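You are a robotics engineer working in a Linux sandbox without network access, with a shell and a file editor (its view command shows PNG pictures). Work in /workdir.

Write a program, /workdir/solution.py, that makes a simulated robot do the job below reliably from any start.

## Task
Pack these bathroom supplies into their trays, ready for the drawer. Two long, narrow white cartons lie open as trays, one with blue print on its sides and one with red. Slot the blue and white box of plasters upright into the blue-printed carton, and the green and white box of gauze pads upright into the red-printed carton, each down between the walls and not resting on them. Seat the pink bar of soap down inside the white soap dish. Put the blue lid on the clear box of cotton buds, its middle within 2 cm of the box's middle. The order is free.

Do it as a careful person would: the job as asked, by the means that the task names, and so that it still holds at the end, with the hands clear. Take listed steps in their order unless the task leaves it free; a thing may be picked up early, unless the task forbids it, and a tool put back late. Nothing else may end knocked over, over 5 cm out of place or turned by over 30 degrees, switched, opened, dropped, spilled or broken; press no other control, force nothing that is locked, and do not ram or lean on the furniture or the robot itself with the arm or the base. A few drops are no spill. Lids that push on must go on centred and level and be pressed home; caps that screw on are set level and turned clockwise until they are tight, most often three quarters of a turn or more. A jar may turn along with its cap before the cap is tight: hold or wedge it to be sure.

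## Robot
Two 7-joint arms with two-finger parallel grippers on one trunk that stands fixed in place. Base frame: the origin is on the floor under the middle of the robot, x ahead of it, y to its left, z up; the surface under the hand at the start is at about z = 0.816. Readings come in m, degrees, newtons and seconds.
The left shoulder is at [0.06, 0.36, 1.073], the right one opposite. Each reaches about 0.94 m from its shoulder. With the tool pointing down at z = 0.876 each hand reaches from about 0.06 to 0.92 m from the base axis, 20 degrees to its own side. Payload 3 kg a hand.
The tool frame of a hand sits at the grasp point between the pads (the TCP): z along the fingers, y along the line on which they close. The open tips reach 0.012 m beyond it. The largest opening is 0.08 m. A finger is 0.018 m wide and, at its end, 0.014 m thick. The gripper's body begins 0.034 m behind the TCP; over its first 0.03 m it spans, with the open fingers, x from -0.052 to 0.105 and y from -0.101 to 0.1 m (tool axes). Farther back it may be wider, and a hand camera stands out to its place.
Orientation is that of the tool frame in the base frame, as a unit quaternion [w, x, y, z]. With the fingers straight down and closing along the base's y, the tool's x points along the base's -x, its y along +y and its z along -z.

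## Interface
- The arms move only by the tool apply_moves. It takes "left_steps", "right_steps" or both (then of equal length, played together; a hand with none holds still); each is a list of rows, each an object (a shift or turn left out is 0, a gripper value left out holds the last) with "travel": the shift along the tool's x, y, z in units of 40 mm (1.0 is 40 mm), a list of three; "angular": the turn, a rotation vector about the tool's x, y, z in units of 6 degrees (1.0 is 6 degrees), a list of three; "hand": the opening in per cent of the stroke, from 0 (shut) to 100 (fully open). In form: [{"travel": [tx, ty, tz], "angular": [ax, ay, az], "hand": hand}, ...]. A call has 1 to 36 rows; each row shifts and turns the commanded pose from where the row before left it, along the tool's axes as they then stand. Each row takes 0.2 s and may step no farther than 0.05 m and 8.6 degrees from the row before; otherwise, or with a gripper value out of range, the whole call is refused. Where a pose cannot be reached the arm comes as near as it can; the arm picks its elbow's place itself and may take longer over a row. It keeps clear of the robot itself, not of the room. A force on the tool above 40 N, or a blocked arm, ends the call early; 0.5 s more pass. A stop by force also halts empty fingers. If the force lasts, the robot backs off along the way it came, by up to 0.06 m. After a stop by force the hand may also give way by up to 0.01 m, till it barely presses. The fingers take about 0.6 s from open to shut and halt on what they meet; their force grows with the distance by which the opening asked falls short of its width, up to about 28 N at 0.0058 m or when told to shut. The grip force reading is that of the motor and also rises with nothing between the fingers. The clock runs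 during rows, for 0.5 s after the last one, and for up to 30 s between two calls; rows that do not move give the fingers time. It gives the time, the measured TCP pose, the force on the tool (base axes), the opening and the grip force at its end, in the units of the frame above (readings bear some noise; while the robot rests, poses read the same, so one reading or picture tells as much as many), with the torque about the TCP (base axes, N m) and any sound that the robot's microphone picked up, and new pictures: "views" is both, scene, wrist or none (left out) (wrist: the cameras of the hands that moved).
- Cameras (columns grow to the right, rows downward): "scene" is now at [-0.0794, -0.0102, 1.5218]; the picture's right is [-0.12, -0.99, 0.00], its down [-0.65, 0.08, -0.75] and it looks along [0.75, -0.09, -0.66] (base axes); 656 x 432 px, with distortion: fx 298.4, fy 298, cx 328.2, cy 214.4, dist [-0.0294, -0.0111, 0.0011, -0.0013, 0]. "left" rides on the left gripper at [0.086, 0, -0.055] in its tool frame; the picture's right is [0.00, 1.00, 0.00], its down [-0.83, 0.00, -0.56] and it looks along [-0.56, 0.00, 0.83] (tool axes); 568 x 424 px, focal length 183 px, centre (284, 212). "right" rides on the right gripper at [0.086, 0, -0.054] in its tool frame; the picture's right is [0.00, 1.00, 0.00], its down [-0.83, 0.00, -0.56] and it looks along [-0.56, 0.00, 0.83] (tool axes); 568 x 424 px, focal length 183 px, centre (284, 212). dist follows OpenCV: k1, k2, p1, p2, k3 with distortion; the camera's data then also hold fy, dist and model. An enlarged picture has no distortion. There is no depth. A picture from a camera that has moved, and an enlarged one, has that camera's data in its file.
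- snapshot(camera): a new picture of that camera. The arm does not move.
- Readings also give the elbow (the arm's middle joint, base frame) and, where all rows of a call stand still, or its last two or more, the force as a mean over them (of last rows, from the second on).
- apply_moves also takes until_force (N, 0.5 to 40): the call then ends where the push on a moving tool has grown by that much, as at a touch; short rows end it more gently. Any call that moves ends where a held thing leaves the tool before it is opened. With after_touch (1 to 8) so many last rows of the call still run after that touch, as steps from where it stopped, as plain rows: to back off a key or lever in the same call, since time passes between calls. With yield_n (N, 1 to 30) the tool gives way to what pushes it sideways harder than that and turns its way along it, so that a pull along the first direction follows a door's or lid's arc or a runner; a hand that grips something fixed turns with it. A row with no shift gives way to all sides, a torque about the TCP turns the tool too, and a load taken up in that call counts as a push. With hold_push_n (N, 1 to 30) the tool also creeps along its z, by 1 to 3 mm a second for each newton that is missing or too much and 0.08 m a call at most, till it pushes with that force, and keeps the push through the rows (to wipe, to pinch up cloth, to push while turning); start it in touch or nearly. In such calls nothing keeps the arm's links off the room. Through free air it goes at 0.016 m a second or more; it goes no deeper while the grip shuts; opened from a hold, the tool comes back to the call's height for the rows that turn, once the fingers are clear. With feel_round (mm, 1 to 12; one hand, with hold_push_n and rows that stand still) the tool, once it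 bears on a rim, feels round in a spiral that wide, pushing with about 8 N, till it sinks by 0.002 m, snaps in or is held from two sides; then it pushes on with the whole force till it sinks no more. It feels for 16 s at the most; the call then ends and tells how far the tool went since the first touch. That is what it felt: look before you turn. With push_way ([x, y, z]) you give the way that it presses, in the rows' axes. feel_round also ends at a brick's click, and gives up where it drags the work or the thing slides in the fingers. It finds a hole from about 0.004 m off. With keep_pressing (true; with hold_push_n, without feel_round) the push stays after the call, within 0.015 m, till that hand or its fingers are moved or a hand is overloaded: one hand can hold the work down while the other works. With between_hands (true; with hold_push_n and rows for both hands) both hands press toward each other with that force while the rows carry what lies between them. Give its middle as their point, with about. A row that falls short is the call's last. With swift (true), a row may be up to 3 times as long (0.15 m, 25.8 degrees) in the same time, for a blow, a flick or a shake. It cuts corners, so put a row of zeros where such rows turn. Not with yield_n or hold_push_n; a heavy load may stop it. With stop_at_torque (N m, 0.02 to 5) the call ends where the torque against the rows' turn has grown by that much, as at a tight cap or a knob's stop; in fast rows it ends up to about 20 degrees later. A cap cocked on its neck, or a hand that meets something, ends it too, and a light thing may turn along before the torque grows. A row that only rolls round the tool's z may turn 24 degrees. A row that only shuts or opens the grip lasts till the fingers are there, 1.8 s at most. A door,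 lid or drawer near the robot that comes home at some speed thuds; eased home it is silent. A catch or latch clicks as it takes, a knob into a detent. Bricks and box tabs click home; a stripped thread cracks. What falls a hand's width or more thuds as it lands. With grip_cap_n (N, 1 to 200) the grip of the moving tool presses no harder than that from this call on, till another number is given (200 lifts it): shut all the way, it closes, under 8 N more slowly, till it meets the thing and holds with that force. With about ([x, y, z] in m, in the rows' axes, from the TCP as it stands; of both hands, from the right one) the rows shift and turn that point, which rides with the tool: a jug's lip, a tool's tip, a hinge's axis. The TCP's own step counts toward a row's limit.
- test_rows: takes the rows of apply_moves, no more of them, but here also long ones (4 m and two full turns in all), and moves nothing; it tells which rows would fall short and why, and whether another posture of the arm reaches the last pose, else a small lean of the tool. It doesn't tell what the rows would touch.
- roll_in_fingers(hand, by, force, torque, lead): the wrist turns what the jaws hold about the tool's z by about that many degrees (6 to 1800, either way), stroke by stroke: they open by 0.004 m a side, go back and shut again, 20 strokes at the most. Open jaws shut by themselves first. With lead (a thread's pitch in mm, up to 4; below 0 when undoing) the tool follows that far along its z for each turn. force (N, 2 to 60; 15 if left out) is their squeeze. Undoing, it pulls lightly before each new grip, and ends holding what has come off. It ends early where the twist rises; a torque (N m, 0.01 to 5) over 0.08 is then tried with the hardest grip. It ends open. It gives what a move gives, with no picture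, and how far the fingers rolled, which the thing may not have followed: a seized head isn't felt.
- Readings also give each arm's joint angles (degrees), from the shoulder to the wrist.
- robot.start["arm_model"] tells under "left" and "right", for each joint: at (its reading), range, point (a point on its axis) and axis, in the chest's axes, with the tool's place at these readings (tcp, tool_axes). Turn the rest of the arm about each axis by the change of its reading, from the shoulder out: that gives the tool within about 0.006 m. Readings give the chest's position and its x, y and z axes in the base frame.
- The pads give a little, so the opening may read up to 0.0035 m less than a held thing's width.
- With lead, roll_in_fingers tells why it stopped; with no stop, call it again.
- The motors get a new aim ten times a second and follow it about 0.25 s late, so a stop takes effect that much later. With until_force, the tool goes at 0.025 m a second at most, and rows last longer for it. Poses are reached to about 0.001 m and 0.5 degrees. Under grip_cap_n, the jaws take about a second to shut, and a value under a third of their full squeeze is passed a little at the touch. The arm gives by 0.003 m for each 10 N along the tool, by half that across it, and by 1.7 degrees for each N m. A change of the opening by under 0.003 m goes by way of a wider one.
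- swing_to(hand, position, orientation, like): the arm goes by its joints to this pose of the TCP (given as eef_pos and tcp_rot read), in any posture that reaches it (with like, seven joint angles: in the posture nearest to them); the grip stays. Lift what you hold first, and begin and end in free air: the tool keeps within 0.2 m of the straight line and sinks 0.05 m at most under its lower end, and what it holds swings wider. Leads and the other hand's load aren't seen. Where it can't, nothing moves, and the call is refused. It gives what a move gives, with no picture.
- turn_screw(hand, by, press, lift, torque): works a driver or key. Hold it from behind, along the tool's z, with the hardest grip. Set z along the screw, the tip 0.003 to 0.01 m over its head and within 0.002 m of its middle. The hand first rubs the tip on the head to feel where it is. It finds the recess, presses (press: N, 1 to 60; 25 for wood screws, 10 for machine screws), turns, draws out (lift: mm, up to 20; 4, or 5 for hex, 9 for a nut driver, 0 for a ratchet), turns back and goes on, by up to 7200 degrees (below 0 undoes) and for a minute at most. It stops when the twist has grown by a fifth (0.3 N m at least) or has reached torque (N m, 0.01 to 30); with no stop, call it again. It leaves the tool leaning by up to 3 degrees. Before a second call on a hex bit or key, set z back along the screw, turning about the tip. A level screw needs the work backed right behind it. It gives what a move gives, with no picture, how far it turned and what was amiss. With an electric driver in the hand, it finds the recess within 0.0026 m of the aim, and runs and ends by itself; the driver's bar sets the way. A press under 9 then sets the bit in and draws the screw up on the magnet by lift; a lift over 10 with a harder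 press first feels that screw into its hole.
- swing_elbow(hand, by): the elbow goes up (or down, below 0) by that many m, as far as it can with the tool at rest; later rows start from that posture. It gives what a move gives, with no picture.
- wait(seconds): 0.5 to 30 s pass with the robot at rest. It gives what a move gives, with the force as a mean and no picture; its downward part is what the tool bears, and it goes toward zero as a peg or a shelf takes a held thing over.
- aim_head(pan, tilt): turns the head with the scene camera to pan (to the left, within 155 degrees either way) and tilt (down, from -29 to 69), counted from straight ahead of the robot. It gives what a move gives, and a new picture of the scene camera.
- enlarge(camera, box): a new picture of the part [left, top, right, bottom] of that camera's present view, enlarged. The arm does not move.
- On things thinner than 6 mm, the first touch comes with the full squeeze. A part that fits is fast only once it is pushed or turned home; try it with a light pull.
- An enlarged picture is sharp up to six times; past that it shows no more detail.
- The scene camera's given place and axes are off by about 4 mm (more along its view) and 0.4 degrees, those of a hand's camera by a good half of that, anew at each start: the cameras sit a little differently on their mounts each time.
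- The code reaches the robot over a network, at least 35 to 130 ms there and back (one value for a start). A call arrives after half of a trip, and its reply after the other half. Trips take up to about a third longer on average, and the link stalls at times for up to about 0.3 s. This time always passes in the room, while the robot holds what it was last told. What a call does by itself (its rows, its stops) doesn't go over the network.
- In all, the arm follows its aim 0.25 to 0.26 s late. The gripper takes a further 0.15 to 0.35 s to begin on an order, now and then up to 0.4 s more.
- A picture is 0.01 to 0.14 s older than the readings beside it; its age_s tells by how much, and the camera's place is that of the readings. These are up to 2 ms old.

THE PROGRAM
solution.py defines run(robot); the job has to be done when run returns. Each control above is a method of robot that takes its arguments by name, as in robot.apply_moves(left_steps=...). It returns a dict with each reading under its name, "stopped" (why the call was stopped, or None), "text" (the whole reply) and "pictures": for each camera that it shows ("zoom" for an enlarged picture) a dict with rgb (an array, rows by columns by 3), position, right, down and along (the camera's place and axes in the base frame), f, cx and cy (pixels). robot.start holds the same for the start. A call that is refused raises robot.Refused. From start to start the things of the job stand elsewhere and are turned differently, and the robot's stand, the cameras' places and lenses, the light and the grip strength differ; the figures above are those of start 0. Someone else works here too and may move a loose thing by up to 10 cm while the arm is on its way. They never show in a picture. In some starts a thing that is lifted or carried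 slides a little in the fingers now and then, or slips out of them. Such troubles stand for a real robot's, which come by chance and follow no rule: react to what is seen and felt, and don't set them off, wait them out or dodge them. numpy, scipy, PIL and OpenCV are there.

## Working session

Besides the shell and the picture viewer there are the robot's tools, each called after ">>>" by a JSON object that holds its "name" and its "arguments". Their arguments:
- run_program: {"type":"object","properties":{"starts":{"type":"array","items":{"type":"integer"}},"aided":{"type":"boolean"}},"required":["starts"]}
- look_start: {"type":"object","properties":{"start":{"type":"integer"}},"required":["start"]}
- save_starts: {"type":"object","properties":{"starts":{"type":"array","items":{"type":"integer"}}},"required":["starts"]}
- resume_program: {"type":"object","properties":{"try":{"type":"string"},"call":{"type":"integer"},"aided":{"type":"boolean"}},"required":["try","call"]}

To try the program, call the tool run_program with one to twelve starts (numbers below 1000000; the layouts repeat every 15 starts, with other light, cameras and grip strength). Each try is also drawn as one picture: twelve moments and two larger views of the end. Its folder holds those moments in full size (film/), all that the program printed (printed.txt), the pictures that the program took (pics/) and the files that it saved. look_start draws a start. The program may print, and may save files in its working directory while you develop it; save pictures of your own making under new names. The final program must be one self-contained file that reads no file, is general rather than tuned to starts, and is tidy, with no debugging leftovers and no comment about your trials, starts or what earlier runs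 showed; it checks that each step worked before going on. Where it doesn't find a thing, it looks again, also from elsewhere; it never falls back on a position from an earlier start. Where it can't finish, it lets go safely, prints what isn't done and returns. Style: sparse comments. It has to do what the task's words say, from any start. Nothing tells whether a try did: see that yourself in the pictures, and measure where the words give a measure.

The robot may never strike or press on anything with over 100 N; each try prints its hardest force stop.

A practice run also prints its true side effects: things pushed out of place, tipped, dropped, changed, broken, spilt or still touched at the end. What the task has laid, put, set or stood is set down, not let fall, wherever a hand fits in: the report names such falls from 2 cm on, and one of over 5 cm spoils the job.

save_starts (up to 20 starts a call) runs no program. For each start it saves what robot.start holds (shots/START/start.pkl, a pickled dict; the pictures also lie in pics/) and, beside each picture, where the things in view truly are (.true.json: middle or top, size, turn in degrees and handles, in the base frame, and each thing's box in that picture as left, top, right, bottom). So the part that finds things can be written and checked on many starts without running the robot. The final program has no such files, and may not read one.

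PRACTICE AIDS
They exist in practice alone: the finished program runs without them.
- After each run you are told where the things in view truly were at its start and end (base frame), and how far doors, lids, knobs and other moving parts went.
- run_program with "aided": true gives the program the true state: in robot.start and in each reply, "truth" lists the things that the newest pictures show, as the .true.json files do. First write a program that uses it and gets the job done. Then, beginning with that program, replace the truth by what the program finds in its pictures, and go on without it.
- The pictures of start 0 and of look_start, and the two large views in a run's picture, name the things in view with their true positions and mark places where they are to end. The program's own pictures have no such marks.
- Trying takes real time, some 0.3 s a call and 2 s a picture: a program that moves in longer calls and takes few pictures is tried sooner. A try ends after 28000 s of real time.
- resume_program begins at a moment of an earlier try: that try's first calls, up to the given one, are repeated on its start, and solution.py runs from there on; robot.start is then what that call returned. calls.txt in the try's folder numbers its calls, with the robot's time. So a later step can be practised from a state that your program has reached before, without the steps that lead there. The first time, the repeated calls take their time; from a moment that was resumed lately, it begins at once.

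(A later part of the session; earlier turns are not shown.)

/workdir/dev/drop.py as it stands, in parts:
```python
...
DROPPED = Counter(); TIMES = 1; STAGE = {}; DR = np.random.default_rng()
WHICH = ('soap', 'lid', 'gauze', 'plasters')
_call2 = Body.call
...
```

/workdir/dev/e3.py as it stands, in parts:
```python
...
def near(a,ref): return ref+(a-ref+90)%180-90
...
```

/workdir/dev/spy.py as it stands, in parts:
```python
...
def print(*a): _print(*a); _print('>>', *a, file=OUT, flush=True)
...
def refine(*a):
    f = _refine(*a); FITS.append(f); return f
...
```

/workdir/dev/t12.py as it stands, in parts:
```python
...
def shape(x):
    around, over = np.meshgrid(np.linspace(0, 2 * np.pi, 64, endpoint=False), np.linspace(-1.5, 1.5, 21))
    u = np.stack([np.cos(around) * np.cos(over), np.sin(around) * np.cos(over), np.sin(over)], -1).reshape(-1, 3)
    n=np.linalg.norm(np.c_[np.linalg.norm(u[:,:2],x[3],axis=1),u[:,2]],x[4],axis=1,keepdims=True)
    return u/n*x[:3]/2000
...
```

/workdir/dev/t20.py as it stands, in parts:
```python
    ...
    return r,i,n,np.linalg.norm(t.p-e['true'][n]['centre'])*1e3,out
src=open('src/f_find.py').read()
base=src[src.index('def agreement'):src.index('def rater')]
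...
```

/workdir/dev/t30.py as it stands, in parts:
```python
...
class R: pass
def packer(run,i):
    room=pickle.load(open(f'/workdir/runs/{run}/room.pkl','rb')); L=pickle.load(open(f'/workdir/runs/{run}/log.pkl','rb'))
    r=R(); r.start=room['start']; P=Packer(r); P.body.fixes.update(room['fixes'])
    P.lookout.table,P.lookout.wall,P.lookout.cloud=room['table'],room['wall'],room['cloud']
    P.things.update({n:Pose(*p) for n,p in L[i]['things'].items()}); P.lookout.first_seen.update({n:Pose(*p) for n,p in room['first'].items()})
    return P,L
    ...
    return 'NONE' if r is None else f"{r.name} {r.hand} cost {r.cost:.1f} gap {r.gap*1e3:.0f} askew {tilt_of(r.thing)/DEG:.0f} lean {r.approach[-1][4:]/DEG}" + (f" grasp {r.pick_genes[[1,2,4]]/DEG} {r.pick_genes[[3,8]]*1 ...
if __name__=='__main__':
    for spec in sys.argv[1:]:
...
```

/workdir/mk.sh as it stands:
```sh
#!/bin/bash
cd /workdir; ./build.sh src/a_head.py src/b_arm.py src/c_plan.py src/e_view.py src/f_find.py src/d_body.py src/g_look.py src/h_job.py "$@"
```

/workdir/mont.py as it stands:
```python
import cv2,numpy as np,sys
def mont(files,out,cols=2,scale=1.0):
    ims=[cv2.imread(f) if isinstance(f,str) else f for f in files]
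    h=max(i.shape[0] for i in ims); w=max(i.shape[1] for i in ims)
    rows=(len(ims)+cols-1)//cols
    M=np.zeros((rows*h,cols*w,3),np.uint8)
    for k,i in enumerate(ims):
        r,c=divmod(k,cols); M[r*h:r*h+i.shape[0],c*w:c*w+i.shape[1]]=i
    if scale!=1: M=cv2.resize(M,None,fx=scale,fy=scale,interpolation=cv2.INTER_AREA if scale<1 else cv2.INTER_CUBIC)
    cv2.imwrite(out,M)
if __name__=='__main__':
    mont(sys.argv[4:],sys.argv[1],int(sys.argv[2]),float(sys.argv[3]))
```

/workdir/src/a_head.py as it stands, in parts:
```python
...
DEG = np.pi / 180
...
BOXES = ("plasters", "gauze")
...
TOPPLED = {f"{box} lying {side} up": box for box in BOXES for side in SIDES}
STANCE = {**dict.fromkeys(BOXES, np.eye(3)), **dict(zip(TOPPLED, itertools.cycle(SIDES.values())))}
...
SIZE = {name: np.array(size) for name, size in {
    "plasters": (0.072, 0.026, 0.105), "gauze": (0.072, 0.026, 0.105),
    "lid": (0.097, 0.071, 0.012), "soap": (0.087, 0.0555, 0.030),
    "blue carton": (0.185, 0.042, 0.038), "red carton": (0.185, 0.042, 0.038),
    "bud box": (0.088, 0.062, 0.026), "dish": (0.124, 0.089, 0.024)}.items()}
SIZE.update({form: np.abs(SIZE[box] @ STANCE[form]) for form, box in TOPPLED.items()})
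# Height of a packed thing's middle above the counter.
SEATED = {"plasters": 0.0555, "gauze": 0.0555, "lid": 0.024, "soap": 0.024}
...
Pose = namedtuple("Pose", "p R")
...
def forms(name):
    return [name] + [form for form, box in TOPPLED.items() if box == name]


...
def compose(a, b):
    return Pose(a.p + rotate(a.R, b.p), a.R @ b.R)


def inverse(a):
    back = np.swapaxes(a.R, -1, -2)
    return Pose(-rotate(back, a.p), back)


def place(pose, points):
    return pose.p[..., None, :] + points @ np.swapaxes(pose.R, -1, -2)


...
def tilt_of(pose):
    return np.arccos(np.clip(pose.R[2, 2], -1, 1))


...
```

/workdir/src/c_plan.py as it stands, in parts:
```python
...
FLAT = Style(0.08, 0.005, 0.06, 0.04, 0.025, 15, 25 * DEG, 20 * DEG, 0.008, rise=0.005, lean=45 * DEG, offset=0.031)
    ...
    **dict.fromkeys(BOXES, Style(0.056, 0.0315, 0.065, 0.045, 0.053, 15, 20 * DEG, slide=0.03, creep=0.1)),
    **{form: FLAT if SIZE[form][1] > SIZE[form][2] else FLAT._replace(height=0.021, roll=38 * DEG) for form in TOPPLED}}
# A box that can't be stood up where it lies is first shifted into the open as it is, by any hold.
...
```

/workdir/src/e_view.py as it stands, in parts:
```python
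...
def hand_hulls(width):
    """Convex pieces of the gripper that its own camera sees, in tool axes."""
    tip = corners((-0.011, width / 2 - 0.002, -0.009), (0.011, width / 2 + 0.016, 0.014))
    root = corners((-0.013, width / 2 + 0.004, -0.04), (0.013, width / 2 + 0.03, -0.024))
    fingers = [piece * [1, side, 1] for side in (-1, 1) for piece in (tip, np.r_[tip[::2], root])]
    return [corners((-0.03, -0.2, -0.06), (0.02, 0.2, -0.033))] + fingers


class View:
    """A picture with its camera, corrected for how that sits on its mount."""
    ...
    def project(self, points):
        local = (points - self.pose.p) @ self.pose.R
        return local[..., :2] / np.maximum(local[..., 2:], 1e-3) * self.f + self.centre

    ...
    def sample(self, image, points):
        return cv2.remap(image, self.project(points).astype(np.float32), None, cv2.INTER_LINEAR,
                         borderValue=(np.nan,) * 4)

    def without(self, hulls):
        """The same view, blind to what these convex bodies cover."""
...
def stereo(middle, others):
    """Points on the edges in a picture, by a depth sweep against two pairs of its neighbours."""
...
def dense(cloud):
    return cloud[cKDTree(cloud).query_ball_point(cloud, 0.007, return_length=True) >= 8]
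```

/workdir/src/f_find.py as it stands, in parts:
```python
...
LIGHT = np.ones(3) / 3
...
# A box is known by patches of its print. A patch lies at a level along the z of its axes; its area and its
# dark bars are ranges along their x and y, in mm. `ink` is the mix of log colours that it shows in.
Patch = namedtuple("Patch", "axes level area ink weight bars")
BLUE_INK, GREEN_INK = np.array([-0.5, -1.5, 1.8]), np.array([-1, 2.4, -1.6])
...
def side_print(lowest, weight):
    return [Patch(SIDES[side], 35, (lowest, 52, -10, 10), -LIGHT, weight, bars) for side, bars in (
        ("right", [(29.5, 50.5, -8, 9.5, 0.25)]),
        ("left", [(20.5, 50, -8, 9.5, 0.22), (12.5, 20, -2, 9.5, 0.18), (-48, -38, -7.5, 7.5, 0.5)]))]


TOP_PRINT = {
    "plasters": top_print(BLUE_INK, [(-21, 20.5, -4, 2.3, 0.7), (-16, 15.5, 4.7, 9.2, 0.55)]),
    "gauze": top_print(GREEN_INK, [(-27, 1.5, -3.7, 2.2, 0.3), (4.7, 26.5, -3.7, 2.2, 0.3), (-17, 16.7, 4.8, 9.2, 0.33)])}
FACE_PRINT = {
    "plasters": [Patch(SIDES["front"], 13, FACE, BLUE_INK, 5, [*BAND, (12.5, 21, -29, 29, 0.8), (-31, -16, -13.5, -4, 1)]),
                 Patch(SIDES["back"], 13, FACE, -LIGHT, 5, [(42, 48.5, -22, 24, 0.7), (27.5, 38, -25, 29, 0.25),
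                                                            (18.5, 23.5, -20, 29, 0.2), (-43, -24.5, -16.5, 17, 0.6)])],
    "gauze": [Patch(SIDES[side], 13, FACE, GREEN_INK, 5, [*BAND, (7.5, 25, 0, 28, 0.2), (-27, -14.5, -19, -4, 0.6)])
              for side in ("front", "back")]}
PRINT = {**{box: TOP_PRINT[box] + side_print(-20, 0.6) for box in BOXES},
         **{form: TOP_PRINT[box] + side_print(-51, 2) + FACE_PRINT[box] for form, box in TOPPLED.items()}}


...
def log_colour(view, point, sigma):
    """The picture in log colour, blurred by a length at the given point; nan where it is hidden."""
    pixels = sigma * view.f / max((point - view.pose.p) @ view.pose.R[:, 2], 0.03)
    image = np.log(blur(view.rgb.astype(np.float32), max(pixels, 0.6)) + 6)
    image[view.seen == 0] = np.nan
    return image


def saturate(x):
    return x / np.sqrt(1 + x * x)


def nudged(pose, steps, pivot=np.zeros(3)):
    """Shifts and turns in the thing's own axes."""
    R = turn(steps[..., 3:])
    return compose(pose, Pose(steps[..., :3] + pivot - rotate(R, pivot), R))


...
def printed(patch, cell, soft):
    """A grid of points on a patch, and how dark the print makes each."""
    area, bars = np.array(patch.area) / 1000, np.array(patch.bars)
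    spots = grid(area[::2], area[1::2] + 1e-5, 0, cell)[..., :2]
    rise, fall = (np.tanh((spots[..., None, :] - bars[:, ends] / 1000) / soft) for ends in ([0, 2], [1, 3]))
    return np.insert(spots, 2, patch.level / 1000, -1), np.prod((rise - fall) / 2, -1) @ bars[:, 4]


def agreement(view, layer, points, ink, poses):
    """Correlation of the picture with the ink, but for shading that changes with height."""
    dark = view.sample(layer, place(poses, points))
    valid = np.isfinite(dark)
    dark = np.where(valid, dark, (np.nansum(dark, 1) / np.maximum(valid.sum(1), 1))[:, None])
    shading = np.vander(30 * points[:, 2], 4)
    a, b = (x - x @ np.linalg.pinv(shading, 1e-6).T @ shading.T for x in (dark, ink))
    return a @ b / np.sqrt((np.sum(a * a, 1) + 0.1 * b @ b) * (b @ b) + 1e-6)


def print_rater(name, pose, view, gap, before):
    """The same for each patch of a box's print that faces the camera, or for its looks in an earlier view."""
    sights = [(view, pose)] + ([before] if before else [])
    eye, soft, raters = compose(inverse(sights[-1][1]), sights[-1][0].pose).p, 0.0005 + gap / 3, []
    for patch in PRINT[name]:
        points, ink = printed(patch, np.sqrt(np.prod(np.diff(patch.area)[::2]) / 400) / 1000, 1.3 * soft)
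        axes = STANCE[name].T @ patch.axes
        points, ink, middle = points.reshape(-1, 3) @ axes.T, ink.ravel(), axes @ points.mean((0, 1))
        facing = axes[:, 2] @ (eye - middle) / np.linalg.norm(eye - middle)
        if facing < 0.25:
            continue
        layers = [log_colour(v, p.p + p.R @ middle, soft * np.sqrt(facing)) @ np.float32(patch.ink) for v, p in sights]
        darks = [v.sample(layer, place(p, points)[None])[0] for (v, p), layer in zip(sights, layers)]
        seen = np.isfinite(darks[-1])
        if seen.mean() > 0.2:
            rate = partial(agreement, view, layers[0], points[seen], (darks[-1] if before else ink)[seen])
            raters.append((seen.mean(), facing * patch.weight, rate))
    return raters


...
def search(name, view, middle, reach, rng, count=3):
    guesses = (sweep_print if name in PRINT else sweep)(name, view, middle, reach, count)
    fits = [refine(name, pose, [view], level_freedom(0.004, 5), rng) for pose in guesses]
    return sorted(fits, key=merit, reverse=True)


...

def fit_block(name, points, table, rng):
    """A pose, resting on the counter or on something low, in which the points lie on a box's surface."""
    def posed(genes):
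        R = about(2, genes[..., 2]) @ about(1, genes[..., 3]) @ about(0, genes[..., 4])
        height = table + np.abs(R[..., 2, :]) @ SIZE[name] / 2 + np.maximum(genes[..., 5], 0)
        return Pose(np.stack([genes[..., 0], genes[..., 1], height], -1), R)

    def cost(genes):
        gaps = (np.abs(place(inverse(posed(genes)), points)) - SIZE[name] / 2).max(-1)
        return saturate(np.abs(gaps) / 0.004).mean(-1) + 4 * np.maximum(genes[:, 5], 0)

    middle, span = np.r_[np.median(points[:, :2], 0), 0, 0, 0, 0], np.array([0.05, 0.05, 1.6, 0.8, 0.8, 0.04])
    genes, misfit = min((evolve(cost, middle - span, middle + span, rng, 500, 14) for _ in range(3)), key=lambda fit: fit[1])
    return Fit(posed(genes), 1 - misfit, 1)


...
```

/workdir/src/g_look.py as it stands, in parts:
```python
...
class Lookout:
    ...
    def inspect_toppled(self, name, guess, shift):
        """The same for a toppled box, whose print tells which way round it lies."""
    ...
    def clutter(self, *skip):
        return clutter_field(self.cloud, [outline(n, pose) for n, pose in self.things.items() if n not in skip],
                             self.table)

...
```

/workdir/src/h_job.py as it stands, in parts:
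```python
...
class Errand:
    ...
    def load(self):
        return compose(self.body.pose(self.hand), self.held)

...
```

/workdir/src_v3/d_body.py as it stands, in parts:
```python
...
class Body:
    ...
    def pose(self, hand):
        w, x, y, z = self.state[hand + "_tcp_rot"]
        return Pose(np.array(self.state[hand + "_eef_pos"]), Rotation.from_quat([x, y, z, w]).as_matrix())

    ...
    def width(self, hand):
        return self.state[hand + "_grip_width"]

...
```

View /workdir/view/b.png

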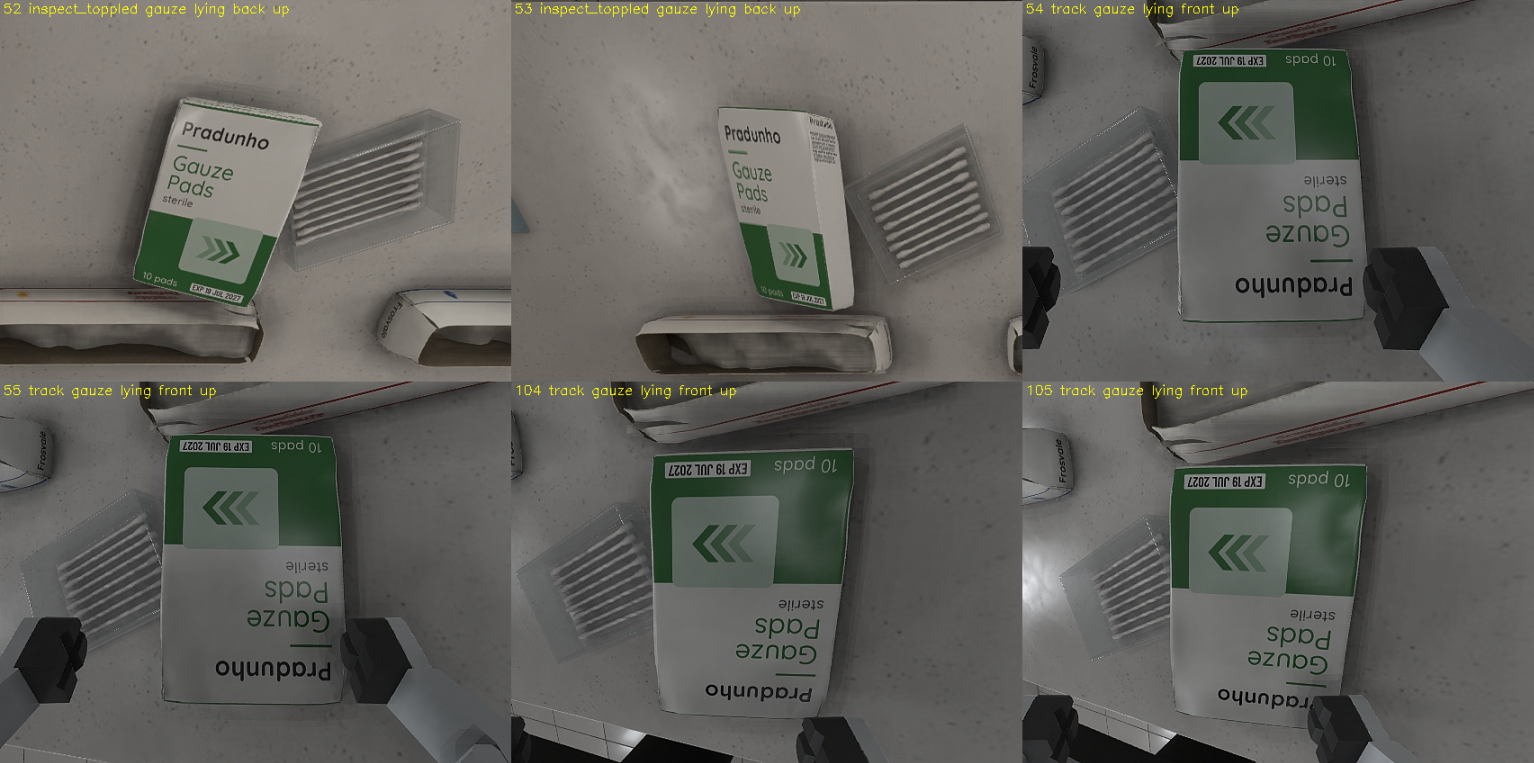

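View /workdir/view/c.png

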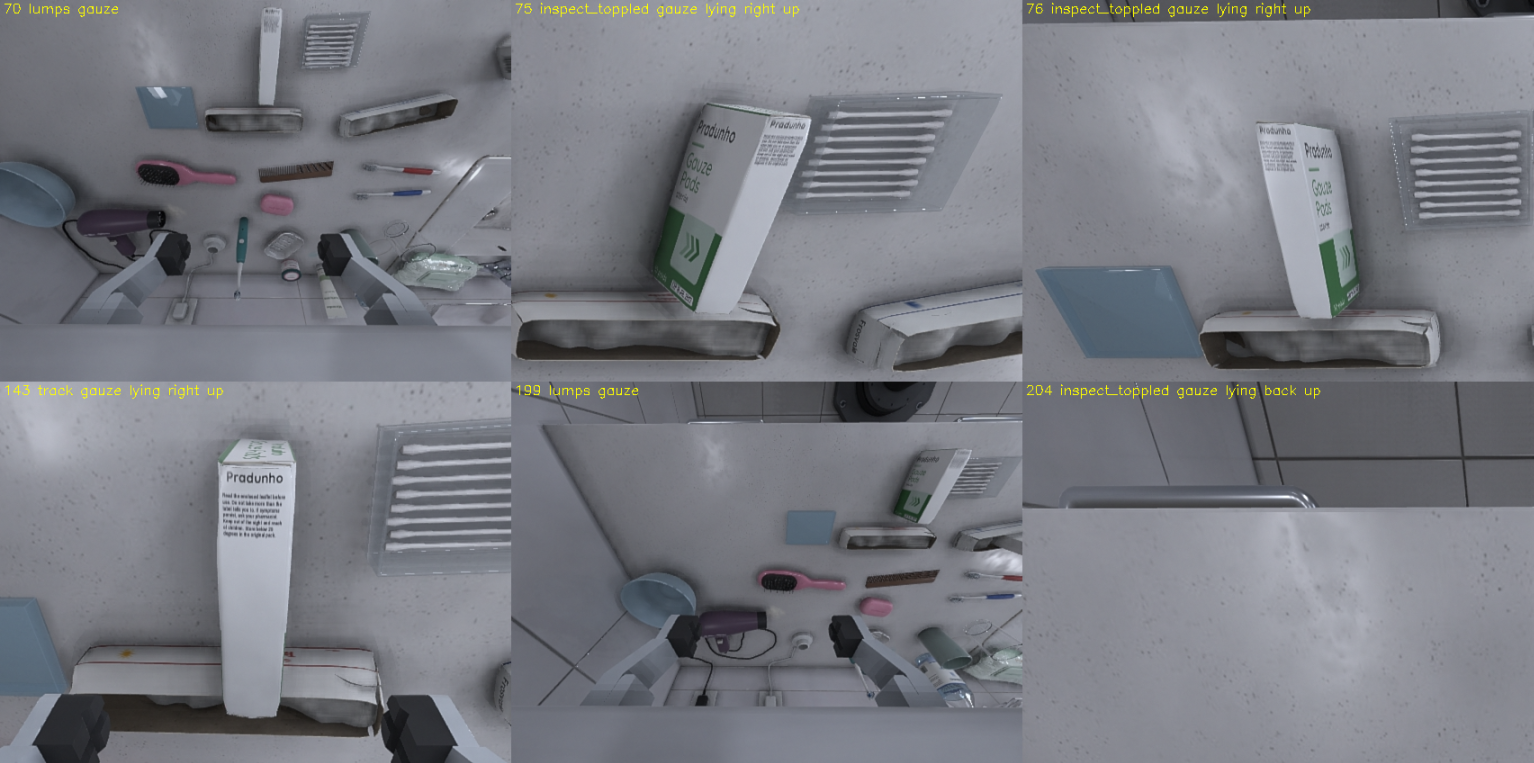

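View /workdir/view/a.png

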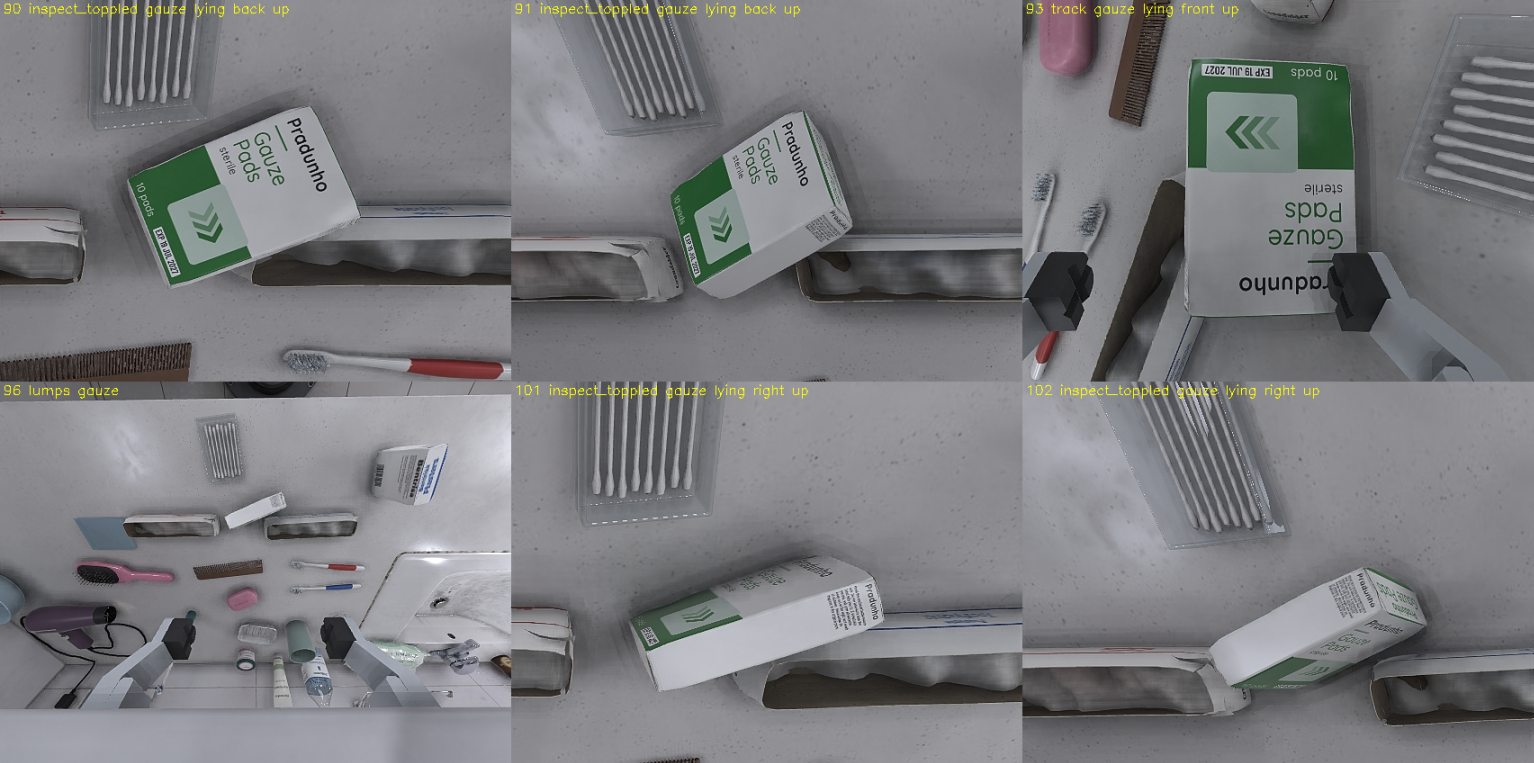

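```bash
cd /workdir && cat > dev/t31.py <<'EOF'
exec(open('/workdir/dev/t30.py').read().split("if __name__")[0])
from mont import mont
for run,idx in (('036_start17',(204,205)),('036_start18',(203,204,308))):
    P,L=packer(run,0)
    for i in idx: print(run,i,L[i]['tag'],L[i]['state']['right_eef_pos'],L[i]['state']['right_elbow'],L[i]['state']['right_joint angles'])
ims=[]
for run in ('036_start17','036_start18'):
    P,L=packer(run,0); ims+= [L[0]['pic']['rgb'][...,::-1]] if L[0]['cam']=='scene' else []
    ims.append([e for e in L if e['cam']=='scene' and e['pic']['rgb'].shape[1]>600][0]['pic']['rgb'][...,::-1])
    ims.append(P.body.robot.start['pictures']['right']['rgb'][...,::-1])
mont([np.ascontiguousarray(cv2.resize(i,(656,432))) for i in ims],'view/a.png',2,1)
EOF
python3 dev/t31.py; grep -h "block" runs/036_*/out.txt | awk '{for(i=1;i<=NF;i++) if($i=="err"){s=$(i-1); n=$(i-2); break}; print $2, s, n}' | head -0
python3 - <<'EOF'
import re,glob
for f in sorted(glob.glob('/workdir/runs/036_*/out.txt')):
    L=open(f).read().split('\n'); good=[];bad=[]
    for i,l in enumerate(L):
        if 'block' in l and 'block' not in L[i+1]:
            sc=max(float(re.search(r' (\d+) (\d\.\d\d) err',x).group(2)) for x in L[i-2:i+1]); n=re.search(r' (\d+) (\d\.\d\d) err',l).group(1)
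            e=np=min(sum(float(v)**2 for v in re.search(r'err \[(.*?)\]',x).group(1).split())**.5 for x in L[i-2:i+1])
            (good if e<25 else bad).append(f'{sc:.2f}/{n}/{e:.0f}' if e<25 else f'{sc:.2f}/{n}')
    print(f[14:26],'good',*good); print('   bad',*bad)
EOF
```

```text
036_start17 204 inspect_toppled gauze lying back up [0.3995, -0.3816, 1.116] [-0.0614, -0.2471, 1.354] [-32.3, -43.6, 23.7, 147.9, 16.8, 73.7, -19.4]
036_start17 205 lumps gauze [0.3982, -0.3165, 1.1158] [-0.0749, -0.2446, 1.3459] [-27.6, -45.5, 28.5, 147.6, 20.9, 75.2, -12.8]
036_start18 203 inspect_toppled gauze lying back up [0.4453, -0.3664, 1.1151] [-0.0207, -0.2846, 1.3804] [-26.9, -33.0, 22.4, 141.6, 12.6, 70.4, -12.2]
036_start18 204 lumps gauze [0.4943, -0.0787, 1.1178] [0.0701, -0.2929, 1.3924] [-22.4, -11.8, 51.9, 119.6, 10.3, 68.0, 25.1]
036_start18 308 inspect_toppled gauze lying back up [0.4387, -0.3209, 1.1161] [-0.0389, -0.275, 1.3747] [-25.1, -35.7, 26.5, 142.4, 16.1, 70.9, -8.5]
036_start16/ good 0.48/250/1 0.68/250/4 0.42/250/4 0.41/250/9
   bad
036_start17/ good 0.53/250/11 0.57/250/3 0.60/250/2 0.65/250/5 0.33/250/19 0.30/250/14 0.37/250/23 0.30/250/21 0.30/250/16 0.43/250/6
   bad 0.42/250 0.47/250 0.35/250 0.45/250 0.54/250 0.62/250 0.41/250 0.47/250
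036_start18/ good 0.48/250/4 0.46/250/4 0.59/250/2 0.52/250/19 0.41/250/12 0.51/250/9 0.35/250/14 0.48/250/16 0.38/250/7 0.48/250/4 0.79/250/2
   bad 0.36/250 0.50/250 0.39/250 0.45/250 0.49/250 0.38/250 0.52/250 0.39/250 0.40/250 0.55/250 0.43/250 0.50/250 0.47/250 0.35/250 0.41/250 0.40/208 0.50/250 0.44/250 0.44/250 0.61/250 0.62/250 0.43/250 0.61/250 0.41/250 0.45/250 0.35/250 0.50/250 0.48/250 0.40/250 0.36/250 0.54/250 0.51/250 0.48/250 0.49/250 0.44/250 0.44/250 0.55/174 0.60/250 0.41/250 0.71/250 0.59/250 0.58/250 0.41/250 0.49/250
036_start20/ good 0.59/250/5 0.56/250/1 0.56/250/1 0.54/250/1 0.56/250/2 0.52/250/6
   bad
```

View /workdir/view/a.png

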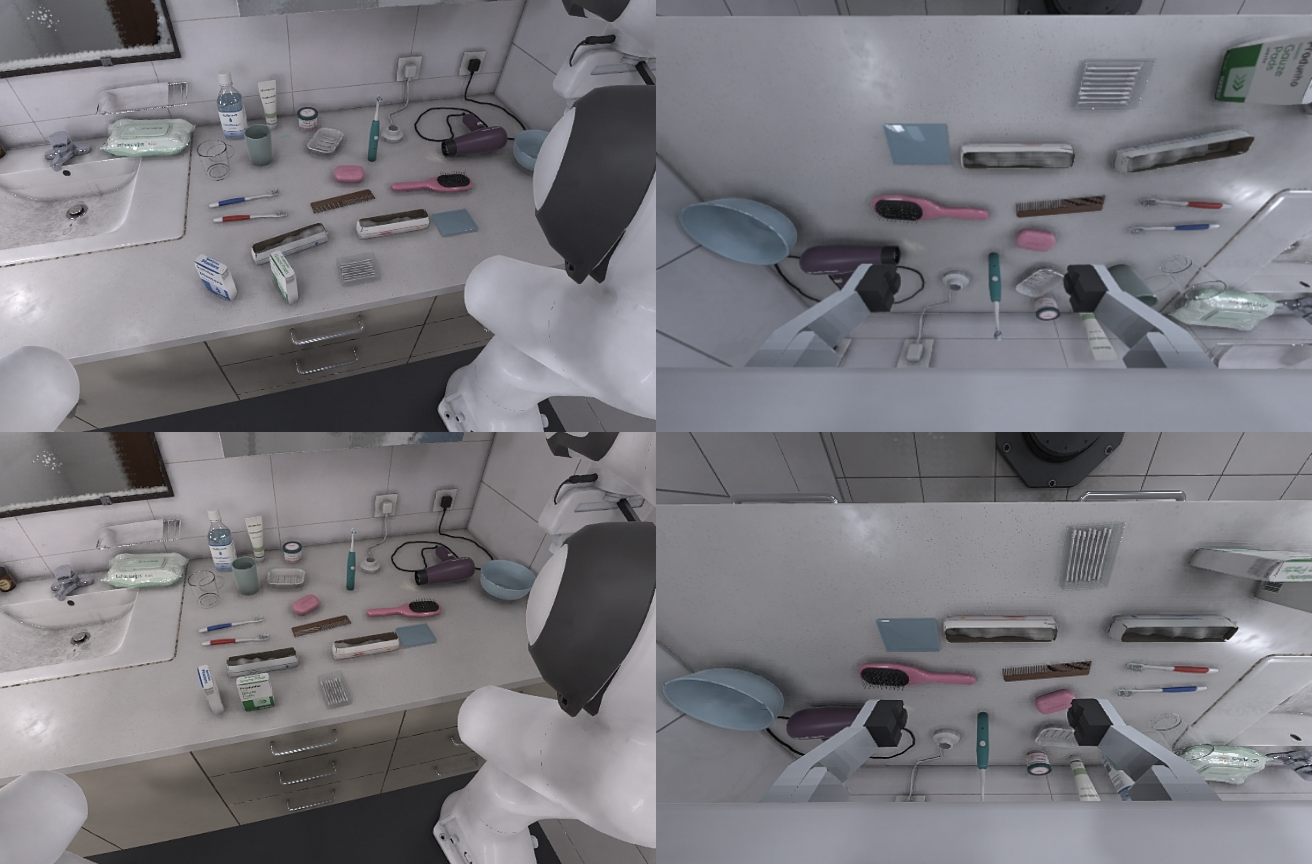

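```bash
cd /workdir && cat > dev/t32.py <<'EOF'
exec(open('/workdir/dev/t30.py').read().split("if __name__")[0])
from mont import mont
rng=np.random.default_rng(0)
def tool(e):
    w,x,y,z=e['state'][e['cam']+'_tcp_rot']; return Pose(np.array(e['state'][e['cam']+'_eef_pos']),Rotation.from_quat([x,y,z,w]).as_matrix())
def mk(e): return View(e['pic'],e['fix']).without(place(tool(e),h) for h in hand_hulls(e['state'][e['cam']+'_grip_width']))
def lying(e,box): return next((n,Pose(*p)) for n,p in e['things'].items() if TOPPLED.get(n,n)==box)
if __name__=='__main__':
  ims=[]
  for run,idx,ref,box in (('036_start17',(75,76,143),77,'gauze'),('036_start17',(52,53),54,'gauze'),('034_start16',(94,95,96),96,'plasters'),('036_start17',(122,123),124,'plasters'),('036_start18',(337,338),339,'gauze')):
    P,L=packer(run,0); form,pose=lying(L[ref],box); views=[mk(L[i]) for i in idx]
    fit=refine(form,pose,views[:2],[0.004]*3+[6*DEG]*3,rng); print(run,form,'%.2f'%fit.score,(fit.pose.p-L[ref]['true'][box]['centre'])*1e3)
    for i,v in zip(idx,views):
        print('  ',i,*['%.2f*%.1f=%.2f'%(s,w,r(nudged(fit.pose,np.zeros((1,6))))[0]) for s,w,r in print_rater(form,fit.pose,v,0.0018,None)],sep='  ')
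        for patch in PRINT[form]:
            pts,ink=printed(patch._replace(area=np.array(patch.area)+[-6,6,-6,6]),0.0005,0.0012); axes=STANCE[form].T@patch.axes; pts=pts@axes.T
            eye=compose(inverse(fit.pose),v.pose).p; m=pts.mean((0,1))
            if axes[:,2]@(eye-m)/np.linalg.norm(eye-m)<0.25 or pts.shape[0]<150: continue
            W=fit.pose.p+pts@fit.pose.R.T
            a=v.sample(v.rgb.astype(np.float32),W)[...,::-1]; d=v.sample(log_colour(v,fit.pose.p,0.0008)@np.float32(patch.ink),W); d=d-np.nanmedian(d)
            g=lambda x: np.dstack([np.clip(180-x*110/max(ink.max(),0.3),0,255)]*3)
            im=np.nan_to_num(np.concatenate([a,g(d),g(ink-np.median(ink))],1)).astype(np.uint8); im=cv2.copyMakeBorder(im,0,240-im.shape[0],0,470-im.shape[1],0)
            cv2.putText(im,str(i),(3,236),0,0.5,(0,255,255)); ims.append(im)
  mont(ims[:20],'view/a.png',4,0.8)
EOF
python3 dev/t32.py
```

```text
Traceback (most recent call last):
  File "/workdir/dev/t32.py", line 11, in <module>
    P,L=packer(run,0); form,pose=lying(L[ref],box); views=[mk(L[i]) for i in idx]
                                 ~~~~~^^^^^^^^^^^^
  File "/workdir/dev/t32.py", line 7, in lying
    def lying(e,box): return next((n,Pose(*p)) for n,p in e['things'].items() if TOPPLED.get(n,n)==box)
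                             ~~~~^^^^^^^^^^^^^^^^^^^^^^^^^^^^^^^^^^^^^^^^^^^^^^^^^^^^^^^^^^^^^^^^^^^^^^
StopIteration
```

View /workdir/view/a.png

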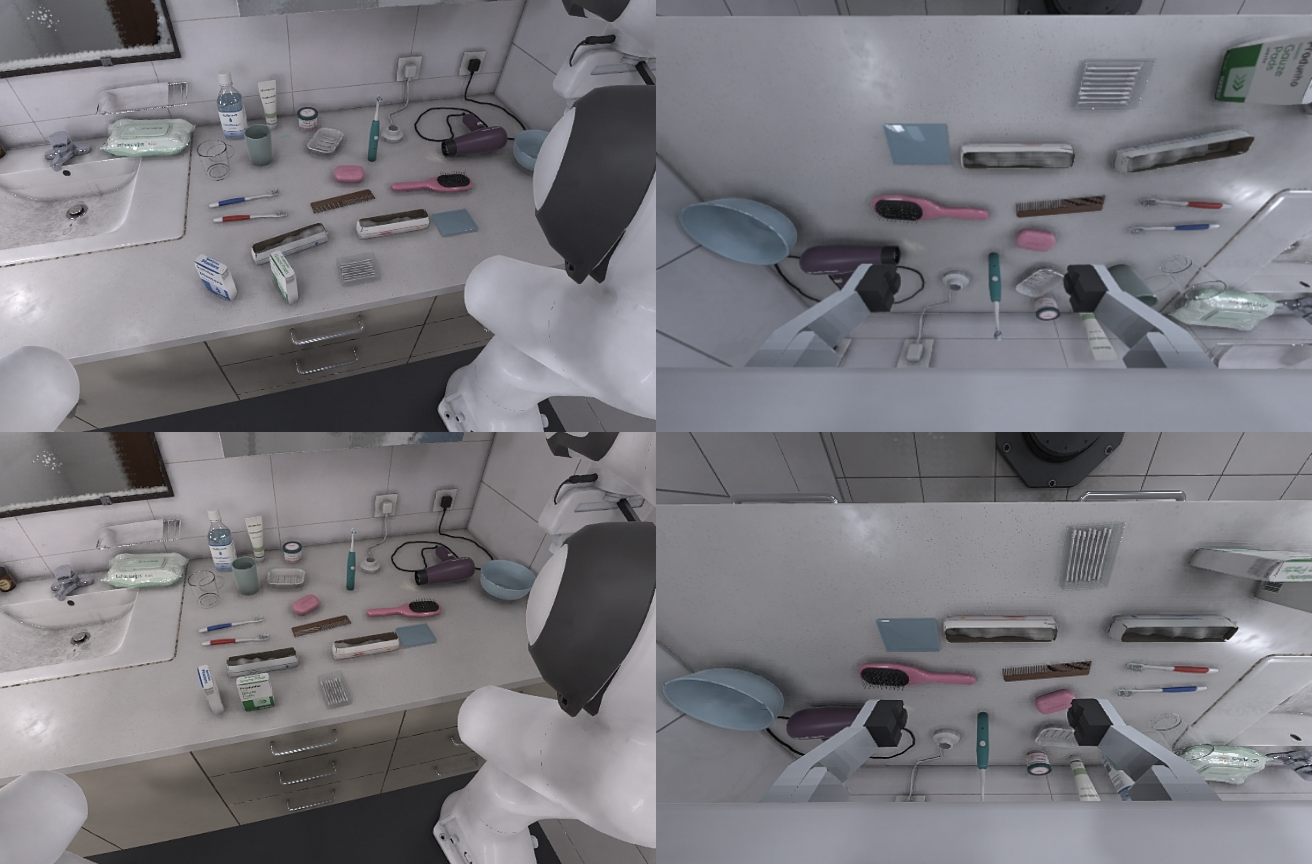

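```bash
cd /workdir && sed -i "s/(75,76,143),77/(75,76,143),143/" dev/t32.py && python3 dev/t32.py
```

```text
036_start17 gauze lying right up 0.69 [-0.3 -0.3  0.4]
    75  1.00*1.7=0.63  1.00*2.3=0.85
    76  1.00*1.8=0.42  1.00*1.6=0.84
    143  1.00*1.7=-0.01
036_start17 gauze lying left up 0.79 [ 0.3  0.7 -1.4]
    52  1.00*1.7=0.74  1.00*1.9=0.83
    53  1.00*1.8=0.80
034_start16 plasters lying left up 0.83 [1.1 0.6 0.2]
    94  1.00*1.6=0.85
    95  1.00*1.8=0.83  1.00*1.8=0.82
    96  1.00*2.0=0.61
036_start17 plasters lying right up 0.67 [-0.7 -1.8  0.4]
    122  1.00*1.3=0.77  1.00*0.7=0.74  1.00*0.5=0.76  1.00*2.7=0.52
    123  1.00*1.9=0.77
036_start18 gauze lying right up 0.69 [ 0.6 -0.5 -1.6]
    337  1.00*1.8=0.75  1.00*1.3=0.58
    338  1.00*0.5=0.57  1.00*0.3=0.66  1.00*1.7=0.74
```

View /workdir/view/a.png

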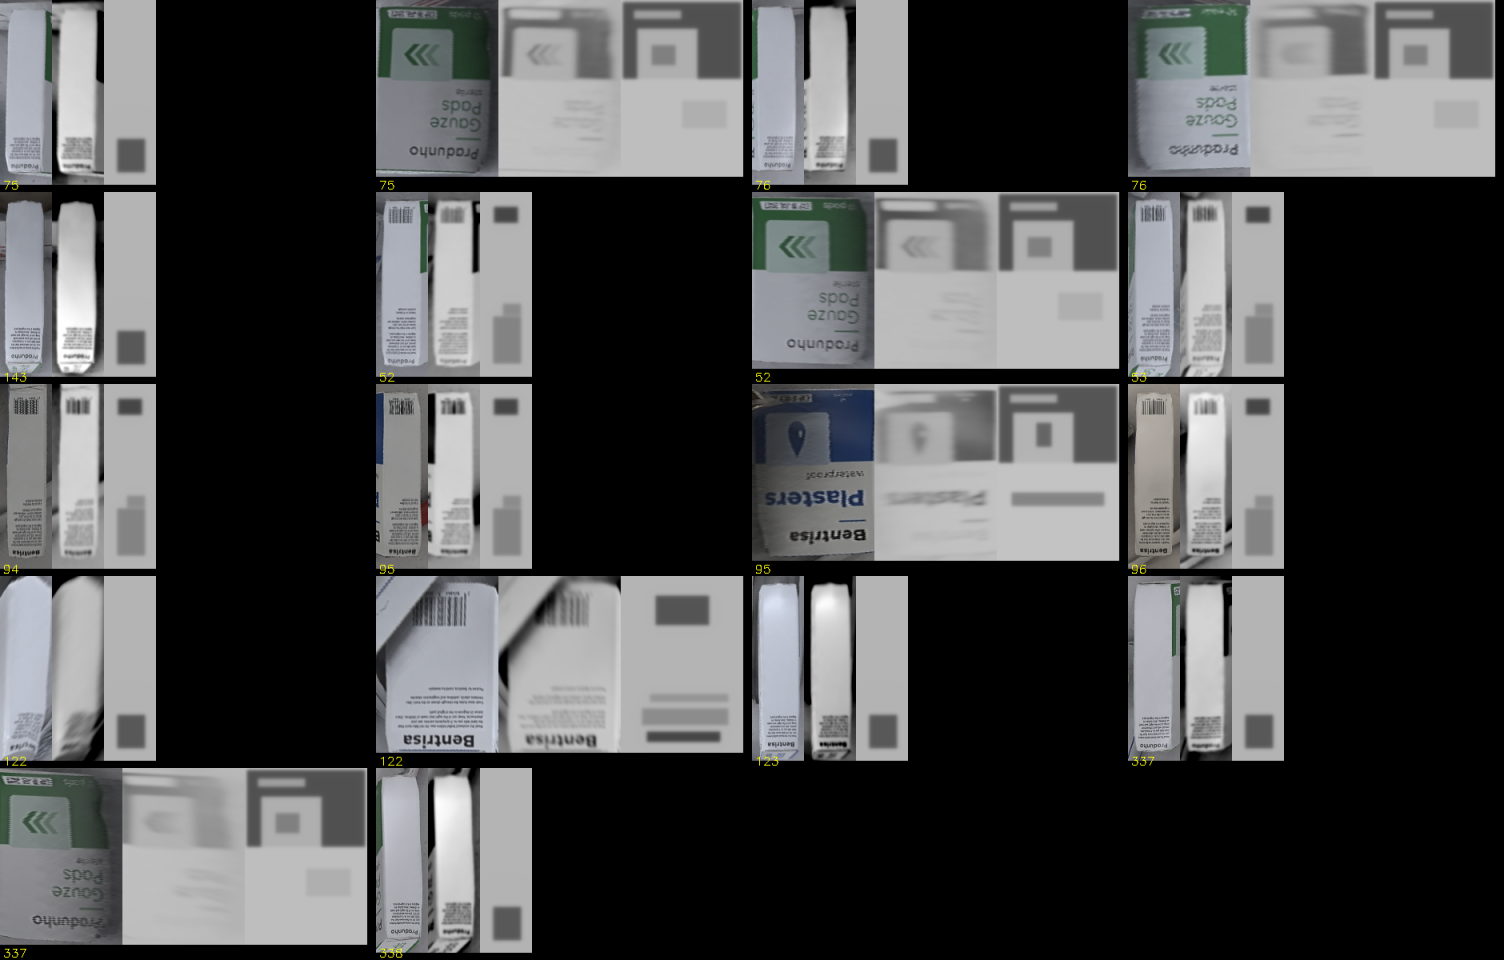

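```bash
cd /workdir && python3 - <<'EOF'
def sub(path, old, new, count=1):
    s = open(path).read(); assert s.count(old) >= 1, (path, old); open(path, 'w').write(s.replace(old, new, count))
F='src/f_find.py'; G='src/g_look.py'
sub(F, '''dark bars are ranges along their x and y, in mm. `ink` is the mix of log colours that it shows in.
Patch = namedtuple("Patch", "axes level area ink weight bars")''', '''dark bars are ranges along their x and y, in mm. `ink` is the mix of log colours that it shows in.
Patch = namedtuple("Patch", "axes level area ink weight bars shaded", defaults=[False])''')
sub(F, "-LIGHT, weight, bars) for side", "-LIGHT, weight, bars, True) for side")
sub(F, '''PRINT = {**{box: TOP_PRINT[box] + side_print(-20, 0.6) for box in BOXES},
         **{form: TOP_PRINT[box] + side_print(-51, 2) + FACE_PRINT[box] for form, box in TOPPLED.items()}}
''', '''PRINT = {box: TOP_PRINT[box] + side_print(-20, 0.6) for box in BOXES}
PRINT.update({form: TOP_PRINT[box] + side_print(-50, 2) + FACE_PRINT[box] for form, box in TOPPLED.items()})
# A narrow side that is up also stands out by its brightness.
PRINT.update({form: PRINT[form] + [Patch(STANCE[form], 35, (-58, 58, -18, 18), LIGHT, 1, [(-52, 52, -13, 13, 0.4)])]
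              for form in ON_EDGE})
''')
sub('src/a_head.py', "# Height of a packed", "ON_EDGE = [form for form in TOPPLED if SIZE[form][2] > SIZE[form][1]]\n# Height of a packed")
sub('src/c_plan.py', "FLAT if SIZE[form][1] > SIZE[form][2] else FLAT._replace(height=0.021, roll=38 * DEG) for form", "FLAT._replace(height=0.021, roll=38 * DEG) if form in ON_EDGE else FLAT for form")
sub(F, '''def agreement(view, layer, points, ink, poses):
    """Correlation of the picture with the ink, but for shading that changes with height."""''', '''def agreement(view, layer, points, ink, trend, poses):
    """Correlation of the picture with the ink, but for shading that changes smoothly along the trend."""''')
sub(F, "np.vander(30 * points[:, 2], 4)", "np.vander(30 * trend, 4)")
sub(F, '''        axes = STANCE[name].T @ patch.axes
''', '''        axes, trend = STANCE[name].T @ patch.axes, points[..., 0].ravel() * patch.shaded
''')
sub(F, "(darks[-1] if before else ink)[seen])", "(darks[-1] if before else ink)[seen], trend[seen])")
sub(F, '''def fit_block(name, points, table, rng):
    """A pose, resting on the counter or on something low, in which the points lie on a box's surface."""
''', '''def fit_block(name, points, eye, table, rng):
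    """A pose, on the counter or on something low, in which the points lie on the near faces of a box."""
    rays = points - eye
    pairs = np.r_[points, points - 0.012 * rays / np.linalg.norm(rays, axis=1, keepdims=True)]

''')
sub(F, '''        gaps = (np.abs(place(inverse(posed(genes)), points)) - SIZE[name] / 2).max(-1)
        return saturate(np.abs(gaps) / 0.004).mean(-1) + 4 * np.maximum(genes[:, 5], 0)
''', '''        gaps, nearer = np.hsplit((np.abs(place(inverse(posed(genes)), pairs)) - SIZE[name] / 2).max(-1), 2)
        return saturate(np.maximum(np.abs(gaps), -nearer) / 0.004).mean(-1) + 4 * np.maximum(genes[:, 5], 0)
''')
EOF
cat > dev/t33.py <<'EOF'
exec(open('/workdir/dev/t32.py').read().split("if __name__")[0])
import os
def groups(run):
    P,L=packer(run,0); out=[]; i=0
    while i<len(L)-6:
        if L[i]['tag'].startswith('lumps') and all(L[i+k]['tag'].startswith('lumps') for k in range(5)):
            box=L[i]['tag'].split()[1]; c=np.array(L[i+4]['true'][box]['centre'])
            for j in range(i+5,min(i+10,len(L)-1),2):
                if L[j]['tag'].startswith('inspect_t') and L[j+1]['tag'].startswith('inspect_t') and np.linalg.norm(tool(L[i]).p[:2]-c[:2])<0.16 and all(np.linalg.norm(mk(L[k]).project(c)/[568,424]-0.5)<0.2 for k in (j,j+1)):
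                    out.append((run,i,j,box)); break
            i+=5
        else: i+=1
    return out
def cloud_of(run,i,box):
    f=f'/tmp/cl_{run}_{i}.pkl'
    if not os.path.exists(f):
        P,L=packer(run,i); V=[mk(L[i+k]) for k in range(5)]
        pickle.dump(dense(stereo(V[0],[V[k] for k in (1,3,2,4)])),open(f,'wb'))
    return pickle.load(open(f,'rb'))
if __name__=='__main__':
  for run in sys.argv[1:]:
    for run,i,j,box in groups(run):
        P,L=packer(run,i); K=P.lookout; cloud=cloud_of(run,i,box); c=np.array(L[j]['true'][box]['centre']); point=tool(L[i]).p
        cloud = cloud[(np.linalg.norm(cloud[:, :2] - point[:2], axis=1) < 0.2) & (K.clutter()(cloud) > 0.007) & (cloud[:, 2] < K.table + 0.15)]
        crowd=max(cKDTree(cloud).query_ball_point(cloud,0.06),key=len); near=np.linalg.norm(cloud-cloud[crowd].mean(0),axis=1)<0.1
        pts=rng.permutation(cloud[near])[:200]; t=time.time()
        fits={f:fit_block(f,pts,mk(L[i]).pose.p,K.table,rng) for f in forms(box)[::2]}; t1=time.time()-t
        form=max(fits,key=lambda f:fits[f].score); guess=fits[form].pose
        V=iter([mk(L[j]),mk(L[j+1])]); K.close_look=lambda *a: next(V); t=time.time()
        f2,fit=K.inspect_toppled(form,guess,np.zeros(2))
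        print(run,i,near.sum(),*['%.2f/%.0f'%(f.score,np.linalg.norm(f.pose.p-c)*1e3) for f in fits.values()],'|',f2,'%.2f'%fit.score,(fit.pose.p-c)*1e3,'askew %.0f'%(tilt_of(fit.pose)/DEG),'t %.0f %.0f'%(t1,time.time()-t),flush=True)
EOF
python3 dev/t32.py; (OMP_NUM_THREADS=1 python3 dev/t33.py 036_start17 034_start15 036_start16 > /tmp/o1 2>&1 & OMP_NUM_THREADS=1 python3 dev/t33.py 036_start18 036_start20 > /tmp/o2 2>&1; wait); cat /tmp/o1 /tmp/o2
```

```text
036_start17 gauze lying right up 0.64 [ 1.5  0.9 -1.5]
    75  1.00*1.7=0.63  1.00*2.2=0.83  1.00*0.8=0.69
Traceback (most recent call last):
  File "/workdir/dev/t33.py", line 1, in <module>
    exec(open('/workdir/dev/t32.py').read().split("if __name__")[0])
    ~~~~^^^^^^^^^^^^^^^^^^^^^^^^^^^^^^^^^^^^^^^^^^^^^^^^^^^^^^^^^^^^
  File "<string>", line 1
    exec(open('/workdir/dev/t30.py').read().split("
                                                  ^
SyntaxError: unterminated string literal (detected at line 1)
Traceback (most recent call last):
  File "/workdir/dev/t33.py", line 1, in <module>
    exec(open('/workdir/dev/t32.py').read().split("if __name__")[0])
    ~~~~^^^^^^^^^^^^^^^^^^^^^^^^^^^^^^^^^^^^^^^^^^^^^^^^^^^^^^^^^^^^
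  File "<string>", line 1
    exec(open('/workdir/dev/t30.py').read().split("
                                                  ^
SyntaxError: unterminated string literal (detected at line 1)Traceback (most recent call last):
  File "/workdir/dev/t32.py", line 22, in <module>
    im=np.nan_to_num(np.concatenate([a,g(d),g(ink-np.median(ink))],1)).astype(np.uint8); im=cv2.copyMakeBorder(im,0,240-im.shape[0],0,470-im.shape[1],0)
                                                                                            ~~~~~~~~~~~~~~~~~~^^^^^^^^^^^^^^^^^^^^^^^^^^^^^^^^^^^^^^^^^^
cv2.error: OpenCV(4.12.0) /io/opencv/modules/core/src/copy.cpp:1160: error: (-215:Assertion failed) top >= 0 && bottom >= 0 && left >= 0 && right >= 0 && _src.dims() <= 2 in function 'copyMakeBorder'
```

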